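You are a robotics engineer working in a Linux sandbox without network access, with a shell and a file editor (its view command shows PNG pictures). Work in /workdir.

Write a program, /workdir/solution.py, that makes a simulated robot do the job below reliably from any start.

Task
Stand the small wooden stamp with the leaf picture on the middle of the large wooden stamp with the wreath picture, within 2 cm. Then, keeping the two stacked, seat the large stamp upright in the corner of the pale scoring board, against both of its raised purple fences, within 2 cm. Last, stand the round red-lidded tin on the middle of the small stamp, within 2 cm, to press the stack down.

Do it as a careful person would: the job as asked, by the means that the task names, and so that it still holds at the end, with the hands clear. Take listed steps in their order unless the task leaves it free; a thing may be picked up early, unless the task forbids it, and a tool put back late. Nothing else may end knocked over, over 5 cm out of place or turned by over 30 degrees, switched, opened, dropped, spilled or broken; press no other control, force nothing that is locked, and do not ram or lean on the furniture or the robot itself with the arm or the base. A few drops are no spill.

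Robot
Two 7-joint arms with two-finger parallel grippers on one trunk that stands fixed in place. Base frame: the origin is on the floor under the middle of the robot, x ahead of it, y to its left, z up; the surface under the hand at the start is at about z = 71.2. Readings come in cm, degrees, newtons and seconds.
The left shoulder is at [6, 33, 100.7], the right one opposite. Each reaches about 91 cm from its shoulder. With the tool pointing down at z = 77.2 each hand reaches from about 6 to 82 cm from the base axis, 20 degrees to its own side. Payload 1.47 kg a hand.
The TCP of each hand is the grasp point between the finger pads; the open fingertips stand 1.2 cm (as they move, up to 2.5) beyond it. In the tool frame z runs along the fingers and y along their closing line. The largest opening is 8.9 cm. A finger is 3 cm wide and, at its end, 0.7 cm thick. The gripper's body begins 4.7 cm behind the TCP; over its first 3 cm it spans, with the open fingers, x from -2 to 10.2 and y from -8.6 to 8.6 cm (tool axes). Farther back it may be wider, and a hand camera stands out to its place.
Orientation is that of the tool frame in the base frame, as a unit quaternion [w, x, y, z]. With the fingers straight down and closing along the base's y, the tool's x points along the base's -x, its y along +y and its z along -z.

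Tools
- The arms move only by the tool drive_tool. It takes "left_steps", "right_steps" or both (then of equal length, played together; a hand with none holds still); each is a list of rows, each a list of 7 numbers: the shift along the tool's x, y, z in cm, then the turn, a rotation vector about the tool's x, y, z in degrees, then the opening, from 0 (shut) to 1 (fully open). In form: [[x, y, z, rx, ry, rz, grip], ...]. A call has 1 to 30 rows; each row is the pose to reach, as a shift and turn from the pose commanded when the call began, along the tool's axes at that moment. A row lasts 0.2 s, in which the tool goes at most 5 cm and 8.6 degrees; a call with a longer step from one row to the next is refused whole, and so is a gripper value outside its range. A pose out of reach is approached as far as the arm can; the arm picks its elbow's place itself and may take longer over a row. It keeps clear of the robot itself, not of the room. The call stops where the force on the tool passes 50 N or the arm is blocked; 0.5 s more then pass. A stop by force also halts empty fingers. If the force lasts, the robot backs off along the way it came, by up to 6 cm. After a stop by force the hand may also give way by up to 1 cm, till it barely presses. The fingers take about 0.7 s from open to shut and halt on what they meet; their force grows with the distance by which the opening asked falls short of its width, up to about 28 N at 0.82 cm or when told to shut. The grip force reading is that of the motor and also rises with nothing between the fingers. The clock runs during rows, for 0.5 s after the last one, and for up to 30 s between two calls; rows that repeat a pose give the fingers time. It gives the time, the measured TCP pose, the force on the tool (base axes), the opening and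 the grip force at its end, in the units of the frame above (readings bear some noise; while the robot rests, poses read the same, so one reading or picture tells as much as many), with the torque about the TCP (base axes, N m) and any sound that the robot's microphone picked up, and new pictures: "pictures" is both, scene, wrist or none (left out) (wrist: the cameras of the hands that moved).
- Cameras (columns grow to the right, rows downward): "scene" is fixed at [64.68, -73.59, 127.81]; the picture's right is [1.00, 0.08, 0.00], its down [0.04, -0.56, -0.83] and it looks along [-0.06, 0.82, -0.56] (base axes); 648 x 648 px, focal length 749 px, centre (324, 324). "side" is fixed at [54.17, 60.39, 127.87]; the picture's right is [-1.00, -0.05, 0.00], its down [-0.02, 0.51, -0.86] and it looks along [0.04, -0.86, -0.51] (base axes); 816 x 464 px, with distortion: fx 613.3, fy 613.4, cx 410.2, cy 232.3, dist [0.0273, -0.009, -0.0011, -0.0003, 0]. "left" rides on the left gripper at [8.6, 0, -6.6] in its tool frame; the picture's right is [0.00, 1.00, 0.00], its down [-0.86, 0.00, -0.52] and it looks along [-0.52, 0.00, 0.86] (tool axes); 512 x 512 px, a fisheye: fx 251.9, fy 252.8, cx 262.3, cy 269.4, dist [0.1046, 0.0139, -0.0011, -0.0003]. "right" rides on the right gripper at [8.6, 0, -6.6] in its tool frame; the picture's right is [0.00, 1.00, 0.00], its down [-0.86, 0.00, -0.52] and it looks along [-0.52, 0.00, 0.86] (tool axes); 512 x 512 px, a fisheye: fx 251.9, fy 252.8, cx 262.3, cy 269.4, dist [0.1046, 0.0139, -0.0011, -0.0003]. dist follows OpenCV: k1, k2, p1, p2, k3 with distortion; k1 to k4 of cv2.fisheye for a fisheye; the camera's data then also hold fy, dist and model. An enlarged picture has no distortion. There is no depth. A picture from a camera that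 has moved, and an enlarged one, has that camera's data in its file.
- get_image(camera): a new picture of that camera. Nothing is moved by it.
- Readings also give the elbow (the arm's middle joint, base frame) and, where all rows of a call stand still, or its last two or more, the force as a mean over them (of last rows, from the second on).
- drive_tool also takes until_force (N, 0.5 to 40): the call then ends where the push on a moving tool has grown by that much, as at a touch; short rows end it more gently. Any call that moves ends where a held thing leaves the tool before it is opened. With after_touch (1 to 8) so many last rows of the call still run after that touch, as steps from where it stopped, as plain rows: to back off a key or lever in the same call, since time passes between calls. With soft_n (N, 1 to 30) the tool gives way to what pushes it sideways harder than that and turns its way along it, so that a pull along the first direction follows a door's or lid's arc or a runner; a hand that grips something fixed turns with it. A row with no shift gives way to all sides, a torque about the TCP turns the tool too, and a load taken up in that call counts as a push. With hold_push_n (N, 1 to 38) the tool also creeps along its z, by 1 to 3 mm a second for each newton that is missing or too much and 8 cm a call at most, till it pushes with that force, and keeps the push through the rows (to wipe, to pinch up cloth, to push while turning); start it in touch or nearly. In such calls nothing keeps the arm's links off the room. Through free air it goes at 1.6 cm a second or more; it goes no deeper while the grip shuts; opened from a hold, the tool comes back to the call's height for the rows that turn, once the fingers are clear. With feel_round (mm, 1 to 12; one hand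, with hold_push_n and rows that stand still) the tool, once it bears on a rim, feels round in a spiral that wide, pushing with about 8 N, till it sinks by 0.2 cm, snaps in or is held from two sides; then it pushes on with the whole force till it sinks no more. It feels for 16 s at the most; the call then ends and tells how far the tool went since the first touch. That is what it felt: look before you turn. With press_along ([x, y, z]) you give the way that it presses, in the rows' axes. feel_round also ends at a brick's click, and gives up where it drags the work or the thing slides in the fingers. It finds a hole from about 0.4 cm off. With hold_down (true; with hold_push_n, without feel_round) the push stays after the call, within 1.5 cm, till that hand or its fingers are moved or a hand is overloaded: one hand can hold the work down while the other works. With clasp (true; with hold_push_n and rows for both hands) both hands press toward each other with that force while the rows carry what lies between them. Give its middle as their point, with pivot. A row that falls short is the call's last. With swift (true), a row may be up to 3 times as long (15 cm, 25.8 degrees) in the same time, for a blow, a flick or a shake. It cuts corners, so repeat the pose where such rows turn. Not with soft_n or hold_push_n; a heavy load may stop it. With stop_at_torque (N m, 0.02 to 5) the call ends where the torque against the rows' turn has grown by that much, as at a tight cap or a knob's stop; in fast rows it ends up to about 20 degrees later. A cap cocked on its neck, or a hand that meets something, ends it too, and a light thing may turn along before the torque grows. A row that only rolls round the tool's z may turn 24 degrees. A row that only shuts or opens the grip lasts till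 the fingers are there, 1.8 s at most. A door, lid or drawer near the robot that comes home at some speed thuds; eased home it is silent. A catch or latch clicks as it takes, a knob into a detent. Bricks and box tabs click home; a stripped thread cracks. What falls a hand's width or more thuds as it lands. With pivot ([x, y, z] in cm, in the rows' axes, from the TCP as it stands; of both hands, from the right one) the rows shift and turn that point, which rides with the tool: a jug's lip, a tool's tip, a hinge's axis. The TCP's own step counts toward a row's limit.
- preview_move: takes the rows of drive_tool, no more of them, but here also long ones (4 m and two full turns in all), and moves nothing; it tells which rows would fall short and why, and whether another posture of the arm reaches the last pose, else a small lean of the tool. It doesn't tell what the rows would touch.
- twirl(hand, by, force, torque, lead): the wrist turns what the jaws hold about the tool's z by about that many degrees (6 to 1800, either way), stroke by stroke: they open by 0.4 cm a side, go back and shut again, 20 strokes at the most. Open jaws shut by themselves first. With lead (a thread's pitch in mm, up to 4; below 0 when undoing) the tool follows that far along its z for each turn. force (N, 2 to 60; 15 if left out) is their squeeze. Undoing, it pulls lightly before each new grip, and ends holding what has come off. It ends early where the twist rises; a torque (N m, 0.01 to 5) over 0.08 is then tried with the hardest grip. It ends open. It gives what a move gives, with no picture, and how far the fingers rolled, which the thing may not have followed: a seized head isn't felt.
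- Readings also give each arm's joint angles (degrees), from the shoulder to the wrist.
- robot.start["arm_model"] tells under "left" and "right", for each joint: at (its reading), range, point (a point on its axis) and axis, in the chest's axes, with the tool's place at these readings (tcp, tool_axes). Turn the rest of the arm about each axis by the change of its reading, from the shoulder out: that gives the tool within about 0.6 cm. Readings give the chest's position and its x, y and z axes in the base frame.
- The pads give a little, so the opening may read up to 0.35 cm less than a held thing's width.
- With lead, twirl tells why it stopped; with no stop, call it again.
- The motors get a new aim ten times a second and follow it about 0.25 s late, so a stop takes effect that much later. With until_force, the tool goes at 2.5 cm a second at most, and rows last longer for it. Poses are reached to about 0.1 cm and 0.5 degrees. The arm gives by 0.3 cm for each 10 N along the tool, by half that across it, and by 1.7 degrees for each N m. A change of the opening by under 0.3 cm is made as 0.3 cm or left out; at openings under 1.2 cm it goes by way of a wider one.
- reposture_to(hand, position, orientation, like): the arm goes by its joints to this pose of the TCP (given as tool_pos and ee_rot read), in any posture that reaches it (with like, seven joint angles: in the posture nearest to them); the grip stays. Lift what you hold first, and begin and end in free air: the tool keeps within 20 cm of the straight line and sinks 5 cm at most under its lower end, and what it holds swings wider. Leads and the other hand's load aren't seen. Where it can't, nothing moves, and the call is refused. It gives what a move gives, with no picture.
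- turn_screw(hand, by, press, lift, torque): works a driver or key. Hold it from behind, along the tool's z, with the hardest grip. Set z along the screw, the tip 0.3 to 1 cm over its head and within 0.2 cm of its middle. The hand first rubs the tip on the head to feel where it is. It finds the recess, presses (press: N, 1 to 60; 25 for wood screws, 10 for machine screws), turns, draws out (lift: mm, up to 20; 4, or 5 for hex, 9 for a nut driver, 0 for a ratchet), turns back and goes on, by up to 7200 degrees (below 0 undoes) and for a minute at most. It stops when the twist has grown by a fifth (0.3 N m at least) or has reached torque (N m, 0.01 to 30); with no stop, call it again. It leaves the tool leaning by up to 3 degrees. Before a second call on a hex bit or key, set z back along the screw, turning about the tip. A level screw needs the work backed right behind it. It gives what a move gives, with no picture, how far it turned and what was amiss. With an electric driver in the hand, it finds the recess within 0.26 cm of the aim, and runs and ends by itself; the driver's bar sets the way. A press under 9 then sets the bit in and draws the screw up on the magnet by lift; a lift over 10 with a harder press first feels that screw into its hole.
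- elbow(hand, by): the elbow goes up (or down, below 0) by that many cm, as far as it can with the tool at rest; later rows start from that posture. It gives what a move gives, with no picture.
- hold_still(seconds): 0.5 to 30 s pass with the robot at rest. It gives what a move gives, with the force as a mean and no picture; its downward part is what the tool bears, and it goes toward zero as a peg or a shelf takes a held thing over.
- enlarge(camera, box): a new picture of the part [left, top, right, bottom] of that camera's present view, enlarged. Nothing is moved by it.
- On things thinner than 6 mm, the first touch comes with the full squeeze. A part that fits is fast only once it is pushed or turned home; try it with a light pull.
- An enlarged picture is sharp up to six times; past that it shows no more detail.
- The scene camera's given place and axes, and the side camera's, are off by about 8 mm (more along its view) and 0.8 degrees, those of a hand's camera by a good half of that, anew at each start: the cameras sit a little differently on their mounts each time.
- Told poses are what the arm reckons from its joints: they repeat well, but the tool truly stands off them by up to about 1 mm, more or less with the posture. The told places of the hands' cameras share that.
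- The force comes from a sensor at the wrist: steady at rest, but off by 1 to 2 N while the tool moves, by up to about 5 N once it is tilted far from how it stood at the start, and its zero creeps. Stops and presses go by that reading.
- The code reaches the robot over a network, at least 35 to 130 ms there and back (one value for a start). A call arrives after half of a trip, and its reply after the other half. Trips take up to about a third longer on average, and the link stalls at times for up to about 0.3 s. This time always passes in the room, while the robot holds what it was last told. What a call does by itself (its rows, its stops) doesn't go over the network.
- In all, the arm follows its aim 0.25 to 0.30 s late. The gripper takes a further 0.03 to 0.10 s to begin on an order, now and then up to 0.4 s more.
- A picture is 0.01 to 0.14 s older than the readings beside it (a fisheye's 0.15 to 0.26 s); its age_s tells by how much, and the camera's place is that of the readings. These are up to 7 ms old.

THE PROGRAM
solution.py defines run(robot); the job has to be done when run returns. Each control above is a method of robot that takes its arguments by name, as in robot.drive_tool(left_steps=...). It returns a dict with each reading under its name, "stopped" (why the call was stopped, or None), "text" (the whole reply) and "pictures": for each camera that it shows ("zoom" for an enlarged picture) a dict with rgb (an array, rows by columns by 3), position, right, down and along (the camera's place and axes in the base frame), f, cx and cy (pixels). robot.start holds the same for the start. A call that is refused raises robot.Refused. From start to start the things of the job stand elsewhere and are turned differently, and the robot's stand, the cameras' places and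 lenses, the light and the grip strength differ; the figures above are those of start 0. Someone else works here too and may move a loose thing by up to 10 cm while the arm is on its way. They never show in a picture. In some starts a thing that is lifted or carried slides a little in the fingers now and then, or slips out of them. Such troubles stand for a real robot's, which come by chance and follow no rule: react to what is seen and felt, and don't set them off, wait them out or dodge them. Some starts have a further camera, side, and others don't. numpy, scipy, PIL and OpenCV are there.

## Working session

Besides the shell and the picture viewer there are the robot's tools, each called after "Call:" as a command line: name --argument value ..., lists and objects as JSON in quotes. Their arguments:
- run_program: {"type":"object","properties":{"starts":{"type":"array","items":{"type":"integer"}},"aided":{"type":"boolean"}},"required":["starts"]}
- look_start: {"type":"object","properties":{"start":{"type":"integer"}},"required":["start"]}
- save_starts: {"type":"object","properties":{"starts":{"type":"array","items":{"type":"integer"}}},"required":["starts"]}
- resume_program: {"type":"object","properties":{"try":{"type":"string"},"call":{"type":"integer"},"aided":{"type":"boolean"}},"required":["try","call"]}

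Start 0 reads:
t: 0.0
left_tool_pos: [50.24, 16.89, 95.34]
left_ee_rot: [0.0, 0.0, 1.0, 0.0]
left_force: [0.0, 0.0, 0.0]
left_wrist_torque: [0.0, 0.0, 0.0]
left_opening: 8.87
left_finger_force: 0.0
left_joint angles: [9.0, 1.1, 11.1, 118.0, -0.2, 60.9, -159.8]
left_elbow: [11.48, 31.11, 129.9]
right_tool_pos: [54.65, -23.95, 93.06]
right_ee_rot: [0.0, 0.0, 1.0, 0.0]
right_force: [0.0, 0.0, 0.0]
right_wrist_torque: [0.0, 0.0, 0.0]
right_opening: 8.87
right_finger_force: 0.1
right_joint angles: [-59.7, 25.8, 78.8, 113.6, -28.4, 64.0, -148.8]
right_elbow: [17.31, -42.2, 126.59]
chest position: [-0.0, -0.0, 100.71]
chest axes: [[1.0, -0.0002, 0.0], [0.0002, 1.0, 0.0], [0.0, 0.0, 1.0]]
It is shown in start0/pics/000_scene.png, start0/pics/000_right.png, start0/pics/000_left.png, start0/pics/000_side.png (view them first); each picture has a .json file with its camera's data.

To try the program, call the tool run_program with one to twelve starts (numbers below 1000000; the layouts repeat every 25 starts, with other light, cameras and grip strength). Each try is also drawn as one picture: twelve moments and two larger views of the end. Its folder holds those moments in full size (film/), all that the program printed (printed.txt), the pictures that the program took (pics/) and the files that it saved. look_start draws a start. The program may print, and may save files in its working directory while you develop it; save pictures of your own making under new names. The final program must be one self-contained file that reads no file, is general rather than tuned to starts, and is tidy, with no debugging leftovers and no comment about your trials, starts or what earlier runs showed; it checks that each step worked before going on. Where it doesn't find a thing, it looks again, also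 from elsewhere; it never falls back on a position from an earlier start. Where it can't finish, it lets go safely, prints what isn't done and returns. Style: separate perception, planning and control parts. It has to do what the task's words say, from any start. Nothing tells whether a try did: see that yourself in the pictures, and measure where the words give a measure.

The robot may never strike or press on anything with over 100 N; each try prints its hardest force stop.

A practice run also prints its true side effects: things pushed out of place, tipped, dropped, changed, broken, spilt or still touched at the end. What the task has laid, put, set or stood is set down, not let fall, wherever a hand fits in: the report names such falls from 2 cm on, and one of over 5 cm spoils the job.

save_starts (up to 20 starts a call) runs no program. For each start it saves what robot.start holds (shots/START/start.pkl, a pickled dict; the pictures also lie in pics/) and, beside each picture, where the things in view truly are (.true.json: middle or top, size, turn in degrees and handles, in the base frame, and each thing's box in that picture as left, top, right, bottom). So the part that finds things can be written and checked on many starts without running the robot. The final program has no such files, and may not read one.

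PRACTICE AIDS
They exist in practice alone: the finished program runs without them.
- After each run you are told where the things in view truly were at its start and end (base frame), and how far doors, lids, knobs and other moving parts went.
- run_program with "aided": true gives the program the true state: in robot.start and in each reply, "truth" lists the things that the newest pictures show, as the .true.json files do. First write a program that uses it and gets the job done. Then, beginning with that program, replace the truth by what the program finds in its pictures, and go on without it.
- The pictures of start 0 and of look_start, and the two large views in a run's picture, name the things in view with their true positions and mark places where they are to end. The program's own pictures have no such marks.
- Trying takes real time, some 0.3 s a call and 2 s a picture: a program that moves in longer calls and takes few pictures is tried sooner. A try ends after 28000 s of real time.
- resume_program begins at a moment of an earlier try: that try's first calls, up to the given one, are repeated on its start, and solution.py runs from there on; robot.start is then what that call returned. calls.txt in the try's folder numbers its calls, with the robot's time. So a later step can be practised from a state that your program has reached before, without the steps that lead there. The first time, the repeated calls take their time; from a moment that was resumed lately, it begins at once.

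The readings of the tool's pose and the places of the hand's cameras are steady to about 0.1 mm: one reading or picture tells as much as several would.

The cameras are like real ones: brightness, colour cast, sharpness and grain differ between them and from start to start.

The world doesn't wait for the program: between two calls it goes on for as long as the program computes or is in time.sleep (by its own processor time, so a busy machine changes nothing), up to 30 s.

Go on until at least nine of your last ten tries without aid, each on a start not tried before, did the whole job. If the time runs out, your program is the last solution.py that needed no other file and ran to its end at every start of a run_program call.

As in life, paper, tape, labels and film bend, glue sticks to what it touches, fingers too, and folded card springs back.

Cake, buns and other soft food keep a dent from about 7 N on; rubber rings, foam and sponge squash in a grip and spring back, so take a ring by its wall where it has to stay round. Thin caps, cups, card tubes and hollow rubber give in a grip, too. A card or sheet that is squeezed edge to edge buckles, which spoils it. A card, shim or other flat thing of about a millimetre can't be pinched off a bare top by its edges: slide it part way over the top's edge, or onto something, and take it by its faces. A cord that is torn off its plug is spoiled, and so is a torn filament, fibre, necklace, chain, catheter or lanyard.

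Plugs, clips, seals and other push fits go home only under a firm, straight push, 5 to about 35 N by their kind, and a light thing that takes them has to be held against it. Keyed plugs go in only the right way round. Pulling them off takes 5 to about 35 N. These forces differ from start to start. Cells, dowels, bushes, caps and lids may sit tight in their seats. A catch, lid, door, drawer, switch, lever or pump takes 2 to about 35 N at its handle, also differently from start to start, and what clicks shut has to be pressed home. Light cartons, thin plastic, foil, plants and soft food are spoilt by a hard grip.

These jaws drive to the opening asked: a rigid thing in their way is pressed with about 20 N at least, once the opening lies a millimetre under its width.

```bash
cd /workdir; ls -laR . | head -50; cat start0/pics/*.json; nproc; python3 -c "import cv2, scipy, numpy, sys; print(cv2.__version__, scipy.__version__, numpy.__version__, sys.version)"
```

```text
.:
total 16
drwxr-xr-x  4 agent agent 4096 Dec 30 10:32 .
drwxr-xr-x 22 root  root  4096 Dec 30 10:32 ..
drwxr-xr-x  2 agent agent 4096 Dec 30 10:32 pics
drwxr-xr-x  3 agent agent 4096 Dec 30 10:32 start0

./pics:
total 8
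drwxr-xr-x 2 agent agent 4096 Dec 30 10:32 .
drwxr-xr-x 4 agent agent 4096 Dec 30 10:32 ..

./start0:
total 12
drwxr-xr-x 3 agent agent 4096 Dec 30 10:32 .
drwxr-xr-x 4 agent agent 4096 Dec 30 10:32 ..
drwxr-xr-x 2 agent agent 4096 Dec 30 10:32 pics

./start0/pics:
total 1816
drwxr-xr-x 2 agent agent   4096 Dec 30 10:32 .
drwxr-xr-x 3 agent agent   4096 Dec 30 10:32 ..
-rw-r--r-- 1 agent agent    271 Jan  1  1970 000_left.json
-rw-r--r-- 1 agent agent 334913 Jan  1  1970 000_left.png
-rw-r--r-- 1 agent agent    270 Jan  1  1970 000_right.json
-rw-r--r-- 1 agent agent 299636 Jan  1  1970 000_right.png
-rw-r--r-- 1 agent agent    194 Jan  1  1970 000_scene.json
-rw-r--r-- 1 agent agent 603587 Jan  1  1970 000_scene.png
-rw-r--r-- 1 agent agent    276 Jan  1  1970 000_side.json
-rw-r--r-- 1 agent agent 588259 Jan  1  1970 000_side.png
{"position": [41.73, 16.97, 102.08], "right": [0.0006, 1.0, 0.0001], "down": [0.8559, -0.0005, 0.5173], "along": [0.5173, -0.0001, -0.8559], "f": 251.9, "cx": 262.3, "cy": 269.4, "fy": 252.8, "dist": [0.1046, 0.0139, -0.0011, -0.0003], "model": "fisheye", "age_s": 0.229}{"position": [45.99, -23.99, 99.62], "right": [0.0005, 1.0, 0.0005], "down": [0.8559, -0.0006, 0.5171], "along": [0.5171, 0.0002, -0.8559], "f": 251.9, "cx": 262.3, "cy": 269.4, "fy": 252.8, "dist": [0.1046, 0.0139, -0.0011, -0.0003], "model": "fisheye", "age_s": 0.205}{"position": [64.68, -73.59, 127.81], "right": [0.997, 0.0779, 0.0], "down": [0.0438, -0.5612, -0.8265], "along": [-0.0644, 0.824, -0.5629], "f": 749.4, "cx": 324.0, "cy": 324.0, "age_s": 0.018}{"position": [54.17, 60.39, 127.87], "right": [-0.9988, -0.0484, 0.0], "down": [-0.0246, 0.5086, -0.8607], "along": [0.0416, -0.8597, -0.5092], "f": 613.3, "cx": 410.2, "cy": 232.3, "fy": 613.4, "dist": [0.0273, -0.009, -0.0011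, -0.0003, 0], "model": "radial", "age_s": 0.041}2
4.12.0 1.16.1 2.3.5 3.13.15 (main, Aug  5 2026, 12:25:43) [GCC 15.3.0]
```

View /workdir/start0/pics/000_scene.png

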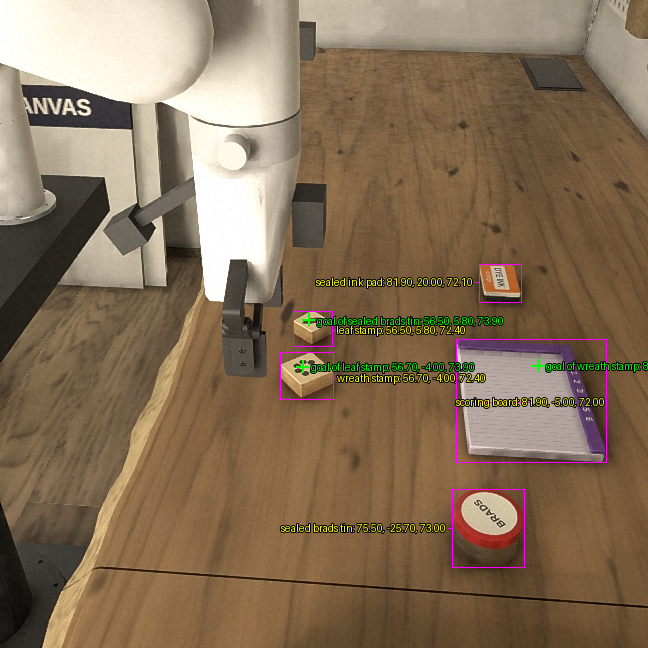

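View /workdir/start0/pics/000_right.png

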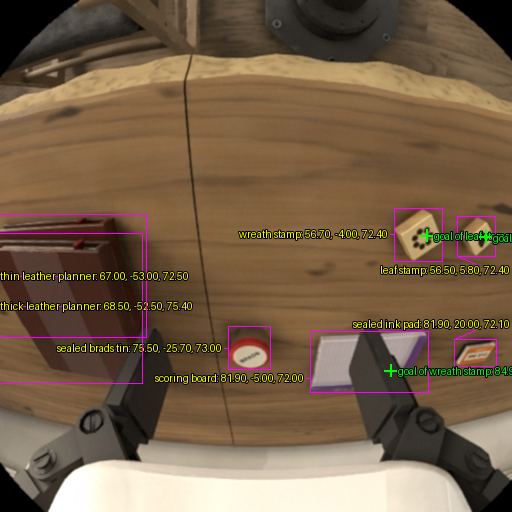

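View /workdir/start0/pics/000_left.png

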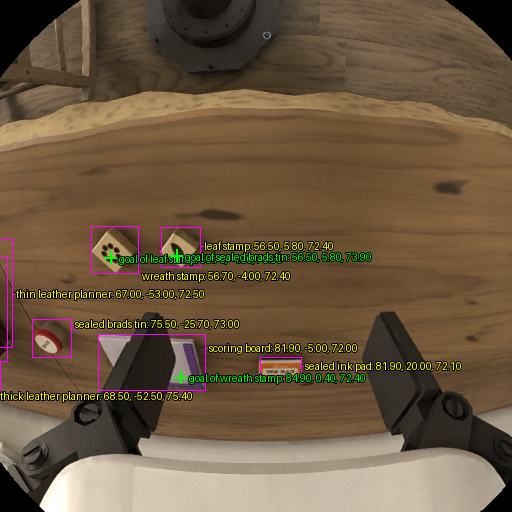

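View /workdir/start0/pics/000_side.png

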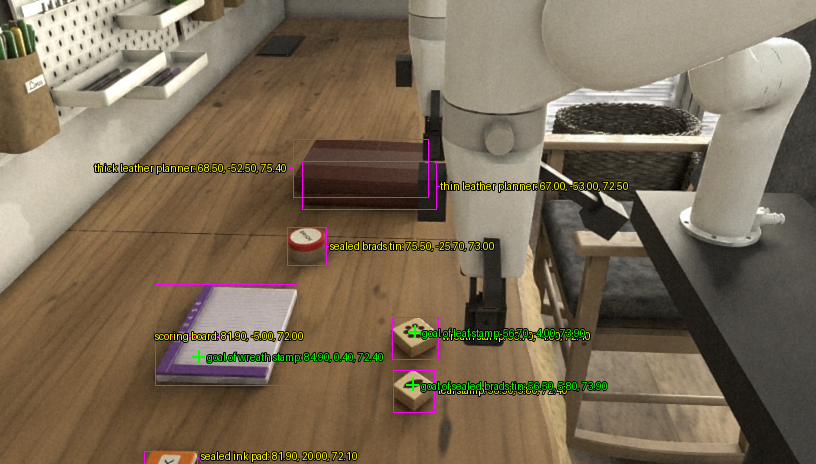

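Call:
save_starts --starts '[0,1,2,3,4,5,6,7,8,9,10,11,12,13,14,15,16,17,18,19]'

```text
shots/0: start.pkl, pics/000_scene.true.json, pics/000_right.true.json, pics/000_left.true.json, pics/000_side.true.json
shots/1: start.pkl, pics/000_scene.true.json, pics/000_right.true.json, pics/000_left.true.json, pics/000_side.true.json
shots/2: start.pkl, pics/000_scene.true.json, pics/000_right.true.json, pics/000_left.true.json, pics/000_side.true.json
shots/3: start.pkl, pics/000_scene.true.json, pics/000_right.true.json, pics/000_left.true.json, pics/000_side.true.json
shots/4: start.pkl, pics/000_scene.true.json, pics/000_right.true.json, pics/000_left.true.json, pics/000_side.true.json
shots/5: start.pkl, pics/000_scene.true.json, pics/000_right.true.json, pics/000_left.true.json, pics/000_side.true.json
shots/6: start.pkl, pics/000_scene.true.json, pics/000_right.true.json, pics/000_left.true.json, pics/000_side.true.json
shots/7: start.pkl, pics/000_scene.true.json, pics/000_right.true.json, pics/000_left.true.json, pics/000_side.true.json
shots/8: start.pkl, pics/000_scene.true.json, pics/000_right.true.json, pics/000_left.true.json, pics/000_side.true.json
shots/9: start.pkl, pics/000_scene.true.json, pics/000_right.true.json, pics/000_left.true.json, pics/000_side.true.json
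shots/10: start.pkl, pics/000_scene.true.json, pics/000_right.true.json, pics/000_left.true.json, pics/000_side.true.json
shots/11: start.pkl, pics/000_scene.true.json, pics/000_right.true.json, pics/000_left.true.json, pics/000_side.true.json
shots/12: start.pkl, pics/000_scene.true.json, pics/000_right.true.json, pics/000_left.true.json, pics/000_side.true.json
shots/13: start.pkl, pics/000_scene.true.json, pics/000_right.true.json, pics/000_left.true.json, pics/000_side.true.json
shots/14: start.pkl, pics/000_scene.true.json, pics/000_right.true.json, pics/000_left.true.json, pics/000_side.true.json
shots/15: start.pkl, pics/000_scene.true.json, pics/000_right.true.json, pics/000_left.true.json, pics/000_side.true.json
shots/16: start.pkl, pics/000_scene.true.json, pics/000_right.true.json, pics/000_left.true.json, pics/000_side.true.json
shots/17: start.pkl, pics/000_scene.true.json, pics/000_right.true.json, pics/000_left.true.json, pics/000_side.true.json
shots/18: start.pkl, pics/000_scene.true.json, pics/000_right.true.json, pics/000_left.true.json, pics/000_side.true.json
shots/19: start.pkl, pics/000_scene.true.json, pics/000_right.true.json, pics/000_left.true.json, pics/000_side.true.json
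```

```bash
cd /workdir; ls; ls shots | head -30; ls -R shots/0; ls pics | head
```

```text
pics
shots
start0
0
1
10
11
12
13
14
15
16
17
18
19
2
3
4
5
6
7
8
9
shots/0:
pics
start.pkl

shots/0/pics:
000_left.json
000_left.png
000_left.true.json
000_right.json
000_right.png
000_right.true.json
000_scene.json
000_scene.png
000_scene.true.json
000_side.json
000_side.png
000_side.true.json
```

Call:
save_starts --starts '[20,21,22,23,24,25,26,27,28,29,30,31,32,33,34,35,36,37,38,39]'

```text
shots/20: start.pkl, pics/000_scene.true.json, pics/000_right.true.json, pics/000_left.true.json, pics/000_side.true.json
shots/21: start.pkl, pics/000_scene.true.json, pics/000_right.true.json, pics/000_left.true.json, pics/000_side.true.json
shots/22: start.pkl, pics/000_scene.true.json, pics/000_right.true.json, pics/000_left.true.json, pics/000_side.true.json
shots/23: start.pkl, pics/000_scene.true.json, pics/000_right.true.json, pics/000_left.true.json, pics/000_side.true.json
shots/24: start.pkl, pics/000_scene.true.json, pics/000_right.true.json, pics/000_left.true.json, pics/000_side.true.json
shots/25: start.pkl, pics/000_scene.true.json, pics/000_right.true.json, pics/000_left.true.json, pics/000_side.true.json
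shots/26: start.pkl, pics/000_scene.true.json, pics/000_right.true.json, pics/000_left.true.json, pics/000_side.true.json
shots/27: start.pkl, pics/000_scene.true.json, pics/000_right.true.json, pics/000_left.true.json, pics/000_side.true.json
shots/28: start.pkl, pics/000_scene.true.json, pics/000_right.true.json, pics/000_left.true.json, pics/000_side.true.json
shots/29: start.pkl, pics/000_scene.true.json, pics/000_right.true.json, pics/000_left.true.json, pics/000_side.true.json
shots/30: start.pkl, pics/000_scene.true.json, pics/000_right.true.json, pics/000_left.true.json, pics/000_side.true.json
shots/31: start.pkl, pics/000_scene.true.json, pics/000_right.true.json, pics/000_left.true.json, pics/000_side.true.json
shots/32: start.pkl, pics/000_scene.true.json, pics/000_right.true.json, pics/000_left.true.json, pics/000_side.true.json
shots/33: start.pkl, pics/000_scene.true.json, pics/000_right.true.json, pics/000_left.true.json, pics/000_side.true.json
shots/34: start.pkl, pics/000_scene.true.json, pics/000_right.true.json, pics/000_left.true.json, pics/000_side.true.json
shots/35: start.pkl, pics/000_scene.true.json, pics/000_right.true.json, pics/000_left.true.json, pics/000_side.true.json
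shots/36: start.pkl, pics/000_scene.true.json, pics/000_right.true.json, pics/000_left.true.json, pics/000_side.true.json
shots/37: start.pkl, pics/000_scene.true.json, pics/000_right.true.json, pics/000_left.true.json, pics/000_side.true.json
shots/38: start.pkl, pics/000_scene.true.json, pics/000_right.true.json, pics/000_left.true.json, pics/000_side.true.json
shots/39: start.pkl, pics/000_scene.true.json, pics/000_right.true.json, pics/000_left.true.json, pics/000_side.true.json
```

```bash
cd /workdir; cat shots/0/pics/000_scene.true.json; echo; cat shots/0/pics/000_right.true.json; echo; python3 -c "
import pickle
s=pickle.load(open('shots/0/start.pkl','rb'))
for k,v in s.items():
    if k=='pictures':
        for c,p in v.items(): print(c,{a:(b if a!='rgb' else b.shape) for a,b in p.items()})
    else: print(k,repr(v))
"
```

```text
{"time_s": 0.0, "things": [{"name": "leaf stamp", "centre": [56.5, 5.8, 72.4], "size": [3.6, 3.6, 2.4], "yaw": 139.0, "tilt": 0, "foot_top_z": [71.2, 73.6], "box": [293, 311, 332, 346]}, {"name": "wreath stamp", "centre": [56.7, -4.0, 72.4], "size": [4.6, 4.6, 2.4], "yaw": -141.0, "tilt": 0, "foot_top_z": [71.2, 73.6], "box": [280, 352, 333, 399]}, {"name": "scoring board face", "top": [81.9, -5.0, 72.4], "size": [15.4, 10.8], "yaw": -90.0}, {"name": "sealed brads tin", "centre": [75.5, -25.7, 73.0], "size": [6.2, 6.2, 3.7], "yaw": 128.0, "tilt": 0, "foot_top_z": [71.2, 74.9], "box": [452, 489, 524, 567]}, {"name": "thick leather planner", "centre": [68.5, -52.5, 75.4], "size": [19.5, 24.5, 3.0], "yaw": -93.0, "tilt": 0, "foot_top_z": [73.9, 76.9]}, {"name": "thin leather planner", "centre": [67.0, -53.0, 72.5], "size": [20.5, 25.0, 2.7], "yaw": -91.0, "tilt": 0, "foot_top_z": [71.2, 73.9]}, {"name": "sealed ink pad", "centre": [81.9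, 20.0, 72.1], "size": [7.7, 5.0, 1.8], "yaw": -90.0, "tilt": 0, "foot_top_z": [71.2, 73.0], "box": [479, 264, 521, 302]}, {"name": "scoring board", "centre": [81.9, -5.0, 72.0], "size": [19.0, 14.0, 1.7], "yaw": -90.0, "tilt": 0, "foot_top_z": [71.2, 72.9], "box": [456, 339, 606, 462]}]}
{"time_s": 0.0, "things": [{"name": "leaf stamp", "centre": [56.5, 5.8, 72.4], "size": [3.6, 3.6, 2.4], "yaw": 139.0, "tilt": 0, "foot_top_z": [71.2, 73.6], "box": [457, 216, 495, 256]}, {"name": "wreath stamp", "centre": [56.7, -4.0, 72.4], "size": [4.6, 4.6, 2.4], "yaw": -141.0, "tilt": 0, "foot_top_z": [71.2, 73.6], "box": [394, 208, 442, 261]}, {"name": "scoring board face", "top": [81.9, -5.0, 72.4], "size": [15.4, 10.8], "yaw": -90.0}, {"name": "sealed brads tin", "centre": [75.5, -25.7, 73.0], "size": [6.2, 6.2, 3.7], "yaw": 128.0, "tilt": 0, "foot_top_z": [71.2, 74.9], "box": [228, 326, 270, 369]}, {"name": "thick leather planner", "centre": [68.5, -52.5, 75.4], "size": [19.5, 24.5, 3.0], "yaw": -93.0, "tilt": 0, "foot_top_z": [73.9, 76.9], "box": [-14, 233, 142, 383]}, {"name": "thin leather planner", "centre": [67.0, -53.0, 72.5], "size": [20.5, 25.0, 2.7], "yaw": -91.0, "tilt": 0, "foot_top_z": [71.2, 73.9], "box": [-8, 214, 146, 337]}, {"name": "sealed ink pad", "centre": [81.9, 20.0, 72.1], "size": [7.7, 5.0, 1.8], "yaw": -90.0, "tilt": 0, "foot_top_z": [71.2, 73.0], "box": [454, 339, 496, 366]}, {"name": "scoring board", "centre": [81.9, -5.0, 72.0], "size": [19.0, 14.0, 1.7], "yaw": -90.0, "tilt": 0, "foot_top_z": [71.2, 72.9], "box": [310, 331, 428, 392]}]}
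stopped None
text 't: 0.0\nleft_tool_pos: [50.24, 16.89, 95.34]\nleft_ee_rot: [0.0, 0.0, 1.0, 0.0]\nleft_force: [0.0, 0.0, 0.0]\nleft_wrist_torque: [0.0, 0.0, 0.0]\nleft_opening: 8.87\nleft_finger_force: 0.0\nleft_joint angles: [9.0, 1.1, 11.1, 118.0, -0.2, 60.9, -159.8]\nleft_elbow: [11.48, 31.11, 129.9]\nright_tool_pos: [54.65, -23.95, 93.06]\nright_ee_rot: [0.0, 0.0, 1.0, 0.0]\nright_force: [0.0, 0.0, 0.0]\nright_wrist_torque: [0.0, 0.0, 0.0]\nright_opening: 8.87\nright_finger_force: 0.1\nright_joint angles: [-59.7, 25.8, 78.8, 113.6, -28.4, 64.0, -148.8]\nright_elbow: [17.31, -42.2, 126.59]\nchest position: [-0.0, -0.0, 100.71]\nchest axes: [[1.0, -0.0002, 0.0], [0.0002, 1.0, 0.0], [0.0, 0.0, 1.0]]'
t 0.0
left_tool_pos [50.24, 16.89, 95.34]
left_ee_rot [0.0, 0.0, 1.0, 0.0]
left_force [0.0, 0.0, 0.0]
left_wrist_torque [0.0, 0.0, 0.0]
left_opening 8.87
left_finger_force 0.0
left_joint angles [9.0, 1.1, 11.1, 118.0, -0.2, 60.9, -159.8]
left_elbow [11.48, 31.11, 129.9]
right_tool_pos [54.65, -23.95, 93.06]
right_ee_rot [0.0, 0.0, 1.0, 0.0]
right_force [0.0, 0.0, 0.0]
right_wrist_torque [0.0, 0.0, 0.0]
right_opening 8.87
right_finger_force 0.1
right_joint angles [-59.7, 25.8, 78.8, 113.6, -28.4, 64.0, -148.8]
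right_elbow [17.31, -42.2, 126.59]
chest position [-0.0, -0.0, 100.71]
chest axes [[1.0, -0.0002, 0.0], [0.0002, 1.0, 0.0], [0.0, 0.0, 1.0]]
scene {'position': array([ 64.68, -73.59, 127.81]), 'right': array([0.997 , 0.0779, 0.    ]), 'down': array([ 0.0438, -0.5612, -0.8265]), 'along': array([-0.0644,  0.824 , -0.5629]), 'f': 749.4, 'cx': 324.0, 'cy': 324.0, 'age_s': 0.018, 'rgb': (648, 648, 3)}
right {'position': array([ 45.99, -23.99,  99.62]), 'right': array([5.e-04, 1.e+00, 5.e-04]), 'down': array([ 8.559e-01, -6.000e-04,  5.171e-01]), 'along': array([ 5.171e-01,  2.000e-04, -8.559e-01]), 'f': 251.9, 'cx': 262.3, 'cy': 269.4, 'fy': 252.8, 'dist': array([ 0.1046,  0.0139, -0.0011, -0.0003]), 'model': 'fisheye', 'age_s': 0.205, 'rgb': (512, 512, 3)}
left {'position': array([ 41.73,  16.97, 102.08]), 'right': array([6.e-04, 1.e+00, 1.e-04]), 'down': array([ 8.559e-01, -5.000e-04,  5.173e-01]), 'along': array([ 5.173e-01, -1.000e-04, -8.559e-01]), 'f': 251.9, 'cx': 262.3, 'cy': 269.4, 'fy': 252.8, 'dist': array([ 0.1046,  0.0139, -0.0011, -0.0003]), 'model': 'fisheye', 'age_s': 0.229, 'rgb': (512, 512, 3)}
side {'position': array([ 54.17,  60.39, 127.87]), 'right': array([-0.9988, -0.0484,  0.    ]), 'down': array([-0.0246,  0.5086, -0.8607]), 'along': array([ 0.0416, -0.8597, -0.5092]), 'f': 613.3, 'cx': 410.2, 'cy': 232.3, 'fy': 613.4, 'dist': array([ 0.0273, -0.009 , -0.0011, -0.0003,  0.    ]), 'model': 'radial', 'age_s': 0.041, 'rgb': (464, 816, 3)}
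arm_model {'left': {'at': [8.96, 1.1, 11.09, 118.03, -0.23, 60.89, -159.84], 'range': [[-175.0, 175.0], [-116.0, 118.0], [-175.0, 175.0], [-3.0, 181.0], [-175.0, 175.0], [-95.0, 178.0], [-175.0, 175.0]], 'point': [[6.0, 33.0, 0.0], [6.0, 33.0, 0.0], [6.55, 32.91, 29.29], [11.49, 31.11, 29.2], [43.12, 19.53, 19.31], [43.12, 19.53, 19.31], [50.26, 16.9, 9.61]], 'axis': [[0.0, 0.0, -1.0], [0.1557, 0.9878, 0.0], [-0.0189, 0.003, -0.9998], [0.3429, 0.9394, -0.0037], [-0.8201, 0.3013, 0.4864], [0.3447, 0.9387, -0.0001], [-0.0001, 0.0002, 1.0]], 'slides': [False, False, False, False, False, False, False], 'tcp': [50.26, 16.9, -5.37], 'tool_axes': [[-1.0, 0.0002, -0.0001], [0.0002, 1.0, -0.0002], [0.0001, -0.0002, -1.0]]}, 'right': {'at': [-59.73, 25.83, 78.79, 113.64, -28.39, 64.0, -148.81], 'range': [[-175.0, 175.0], [-116.0, 118.0], [-175.0, 175.0], [-3.0, 181.0], [-175.0, 175.0], [-95.0, 178.0], [-175.0, 175.0]], 'point': [[6.0, -33.0, 0.0], [6.0, -33.0, 0.0], [12.44, -44.02, 26.37], [17.35, -42.22, 25.93], [48.14, -27.88, 17.04], [48.14, -27.88, 17.04], [54.64, -23.95, 7.34]], 'axis': [[0.0, 0.0, 1.0], [0.8636, 0.5041, 0.0], [0.2196, -0.3762, 0.9001], [-0.2772, 0.8605, 0.4273], [0.7688, 0.4654, -0.4385], [-0.5178, 0.8555, 0.0], [-0.0002, -0.0001, -1.0]], 'slides': [False, False, False, False, False, False, False], 'tcp': [54.64, -23.95, -7.64], 'tool_axes': [[-1.0, 0.0001, 0.0002], [0.0001, 1.0, -0.0001], [-0.0002, -0.0001, -1.0]]}}
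```

```bash
cd /workdir; mkdir -p dev; cat > dev/table.py <<'EOF'
import json,glob,pickle,os
import numpy as np
for s in range(40):
    st=pickle.load(open(f'shots/{s}/start.pkl','rb'))
    th={}
    for f in glob.glob(f'shots/{s}/pics/*.true.json'):
        for t in json.load(open(f))['things']: th[t['name']]=t
    print(s,'L',st['left_tool_pos'],'R',st['right_tool_pos'],list(st['pictures']),'scene',st['pictures']['scene']['position'],st['pictures']['scene']['rgb'].shape, st['left_ee_rot'],st['right_ee_rot'])
    for n,t in sorted(th.items()):
        print('    ',n,t.get('centre',t.get('top')),t['size'],t['yaw'],t.get('foot_top_z'))
EOF
python3 dev/table.py | head -260
```

```text
0 L [50.24, 16.89, 95.34] R [54.65, -23.95, 93.06] ['scene', 'right', 'left', 'side'] scene [ 64.68 -73.59 127.81] (648, 648, 3) [0.0, 0.0, 1.0, 0.0] [0.0, 0.0, 1.0, 0.0]
     leaf stamp [56.5, 5.8, 72.4] [3.6, 3.6, 2.4] 139.0 [71.2, 73.6]
     scoring board [81.9, -5.0, 72.0] [19.0, 14.0, 1.7] -90.0 [71.2, 72.9]
     scoring board face [81.9, -5.0, 72.4] [15.4, 10.8] -90.0 None
     sealed brads tin [75.5, -25.7, 73.0] [6.2, 6.2, 3.7] 128.0 [71.2, 74.9]
     sealed ink pad [81.9, 20.0, 72.1] [7.7, 5.0, 1.8] -90.0 [71.2, 73.0]
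     thick leather planner [68.5, -52.5, 75.4] [19.5, 24.5, 3.0] -93.0 [73.9, 76.9]
     thin leather planner [67.0, -53.0, 72.5] [20.5, 25.0, 2.7] -91.0 [71.2, 73.9]
     wreath stamp [56.7, -4.0, 72.4] [4.6, 4.6, 2.4] -141.0 [71.2, 73.6]
1 L [52.7, 8.59, 93.53] R [57.85, -30.73, 101.95] ['scene', 'right', 'left', 'side'] scene [100.32  25.26 142.33] (648, 648, 3) [0.0, 0.0, 1.0, 0.0] [0.001, 0.0, 1.0, 0.0]
     leaf stamp [68.3, -2.5, 72.4] [3.6, 3.6, 2.4] 162.0 [71.2, 73.6]
     scoring board [81.4, -10.0, 72.0] [19.0, 14.0, 1.7] -90.0 [71.2, 72.9]
     scoring board face [81.4, -10.0, 72.4] [15.4, 10.8] -90.0 None
     sealed brads tin [50.0, -28.9, 73.0] [6.2, 6.2, 3.7] -105.0 [71.2, 74.9]
     sealed ink pad [81.4, 15.0, 72.1] [7.7, 5.0, 1.8] -90.0 [71.2, 73.0]
     thick leather planner [68.5, -57.5, 75.4] [19.5, 24.5, 3.0] -93.0 [73.9, 76.9]
     thin leather planner [67.0, -58.0, 72.5] [20.5, 25.0, 2.7] -91.0 [71.2, 73.9]
     wreath stamp [61.3, -5.4, 72.4] [4.6, 4.6, 2.4] -166.0 [71.2, 73.6]
2 L [42.25, 18.85, 103.31] R [41.09, -21.25, 103.53] ['scene', 'right', 'left', 'side'] scene [ 97.12  42.8  134.57] (648, 648, 3) [0.0, 0.001, 1.0, 0.0] [-0.001, 0.003, 1.0, 0.001]
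     leaf stamp [71.6, 8.2, 72.4] [3.6, 3.6, 2.4] -73.0 [71.2, 73.6]
     scoring board face [78.9, -5.0, 72.4] [15.4, 10.8] -90.0 None
     sealed brads tin [60.7, -27.7, 73.0] [6.2, 6.2, 3.7] -139.0 [71.2, 74.9]
     wreath stamp [58.1, -3.9, 72.4] [4.6, 4.6, 2.4] -160.0 [71.2, 73.6]
3 L [45.01, 10.73, 103.15] R [45.82, -24.83, 100.85] ['scene', 'right', 'left', 'side'] scene [ 91.48 -56.92 136.68] (648, 648, 3) [0.0, 0.0, 1.0, 0.0] [0.0, 0.001, 1.0, 0.0]
     leaf stamp [65.4, 3.2, 72.4] [3.6, 3.6, 2.4] 2.0 [71.2, 73.6]
     scoring board [75.0, -12.7, 72.0] [19.0, 14.0, 1.7] -90.0 [71.2, 72.9]
     scoring board face [75.0, -12.7, 72.4] [15.4, 10.8] -90.0 None
     sealed brads tin [44.5, -14.8, 73.0] [6.2, 6.2, 3.7] -79.0 [71.2, 74.9]
     sealed ink pad [75.0, 12.3, 72.1] [7.7, 5.0, 1.8] -90.0 [71.2, 73.0]
     wreath stamp [60.7, -5.4, 72.4] [4.6, 4.6, 2.4] -116.0 [71.2, 73.6]
4 L [40.97, 21.43, 102.83] R [51.94, -18.01, 93.84] ['scene', 'right', 'left', 'side'] scene [103.4  -54.27 128.26] (648, 648, 3) [0.0, 0.001, 1.0, -0.001] [0.0, 0.0, 1.0, 0.0]
     leaf stamp [72.6, 12.8, 72.4] [3.6, 3.6, 2.4] 138.0 [71.2, 73.6]
     scoring board [81.9, -5.0, 72.0] [19.0, 14.0, 1.7] -90.0 [71.2, 72.9]
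     scoring board face [81.9, -5.0, 72.4] [15.4, 10.8] -90.0 None
     sealed brads tin [52.8, -19.3, 73.0] [6.2, 6.2, 3.7] 146.0 [71.2, 74.9]
     thick leather planner [68.5, -52.5, 75.4] [19.5, 24.5, 3.0] -93.0 [73.9, 76.9]
     thin leather planner [67.0, -53.0, 72.5] [20.5, 25.0, 2.7] -91.0 [71.2, 73.9]
     wreath stamp [58.8, 6.4, 72.4] [4.6, 4.6, 2.4] -50.0 [71.2, 73.6]
5 L [44.39, 13.08, 102.61] R [40.17, -29.18, 96.14] ['scene', 'right', 'left', 'side'] scene [ 90.16 -69.97 127.72] (648, 648, 3) [-0.001, 0.0, 1.0, 0.0] [0.002, 0.003, 1.0, -0.001]
     leaf stamp [53.3, 0.8, 72.4] [3.6, 3.6, 2.4] 126.0 [71.2, 73.6]
     scoring board [75.0, -18.4, 72.0] [19.0, 14.0, 1.7] -90.0 [71.2, 72.9]
     scoring board face [75.0, -18.4, 72.4] [15.4, 10.8] -90.0 None
     sealed brads tin [43.9, -30.2, 73.0] [6.2, 6.2, 3.7] -55.0 [71.2, 74.9]
     sealed ink pad [75.0, 6.6, 72.1] [7.7, 5.0, 1.8] -90.0 [71.2, 73.0]
     wreath stamp [61.6, -13.1, 72.4] [4.6, 4.6, 2.4] 119.0 [71.2, 73.6]
6 L [48.55, 22.21, 100.25] R [48.94, -19.13, 97.65] ['scene', 'right', 'left', 'side'] scene [ 81.55  45.93 138.04] (648, 648, 3) [0.001, 0.0, 1.0, 0.0] [0.0, 0.001, 1.0, 0.0]
     leaf stamp [57.5, 10.5, 72.4] [3.6, 3.6, 2.4] -142.0 [71.2, 73.6]
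     scoring board [69.8, -5.0, 72.0] [19.0, 14.0, 1.7] -90.0 [71.2, 72.9]
     scoring board face [69.8, -5.0, 72.4] [15.4, 10.8] -90.0 None
     sealed brads tin [61.8, -27.0, 73.0] [6.2, 6.2, 3.7] -82.0 [71.2, 74.9]
     sealed ink pad [69.8, 20.0, 72.1] [7.7, 5.0, 1.8] -90.0 [71.2, 73.0]
     thick leather planner [68.5, -52.5, 75.4] [19.5, 24.5, 3.0] -93.0 [73.9, 76.9]
     wreath stamp [55.3, -0.7, 72.4] [4.6, 4.6, 2.4] -133.0 [71.2, 73.6]
7 L [51.26, 15.9, 97.53] R [42.98, -23.62, 101.14] ['scene', 'right', 'left', 'side'] scene [ 57.07 -64.76 139.93] (648, 648, 3) [0.001, 0.001, 1.0, 0.0] [0.0, 0.001, 1.0, 0.0]
     leaf stamp [68.8, 6.3, 72.4] [3.6, 3.6, 2.4] -152.0 [71.2, 73.6]
     scoring board face [78.4, -10.0, 72.4] [15.4, 10.8] -90.0 None
     sealed brads tin [81.3, -25.0, 73.0] [6.2, 6.2, 3.7] 90.0 [71.2, 74.9]
     sealed ink pad [78.4, 15.0, 72.1] [7.7, 5.0, 1.8] -90.0 [71.2, 73.0]
     wreath stamp [64.4, -7.4, 72.4] [4.6, 4.6, 2.4] 98.0 [71.2, 73.6]
8 L [58.38, 19.44, 97.49] R [42.61, -18.2, 101.69] ['scene', 'right', 'left', 'side'] scene [ 45.24 -72.27 177.57] (648, 648, 3) [0.0, 0.0, 1.0, 0.0] [0.001, 0.0, 1.0, 0.0]
     leaf stamp [61.7, 4.2, 72.4] [3.6, 3.6, 2.4] -156.0 [71.2, 73.6]Traceback (most recent call last):
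  File "/workdir/dev/table.py", line 10, in <module>
    print('    ',n,t.get('centre',t.get('top')),t['size'],t['yaw'],t.get('foot_top_z'))
                                                ~^^^^^^^^
KeyError: 'size'
```

```bash
cd /workdir; cat > dev/sheet.py <<'EOF'
import pickle,sys,cv2,numpy as np
cam=sys.argv[1]; a,b=int(sys.argv[2]),int(sys.argv[3]); W=int(sys.argv[4]); cols=int(sys.argv[5])
ims=[]
for s in range(a,b):
    st=pickle.load(open(f'shots/{s}/start.pkl','rb'))
    if cam not in st['pictures']: im=np.zeros((W,W,3),np.uint8)
    else:
        im=st['pictures'][cam]['rgb']; h,w=im.shape[:2]; k=W/max(h,w)
        r=cv2.resize(im,None,fx=k,fy=k,interpolation=cv2.INTER_AREA); im=np.zeros((W,W,3),np.uint8); im[:r.shape[0],:r.shape[1]]=r
    cv2.putText(im,str(s),(5,25),0,0.9,(255,255,0),2); ims.append(im)
while len(ims)%cols: ims.append(np.zeros_like(ims[0]))
out=np.vstack([np.hstack(ims[i:i+cols]) for i in range(0,len(ims),cols)])
cv2.imwrite(f'dev/sheet_{cam}_{a}.png',out[...,::-1])
EOF
python3 dev/sheet.py scene 0 12 480 4; python3 dev/sheet.py scene 12 25 400 5; python3 dev/sheet.py right 0 12 480 4
```

```text
(no output)
```

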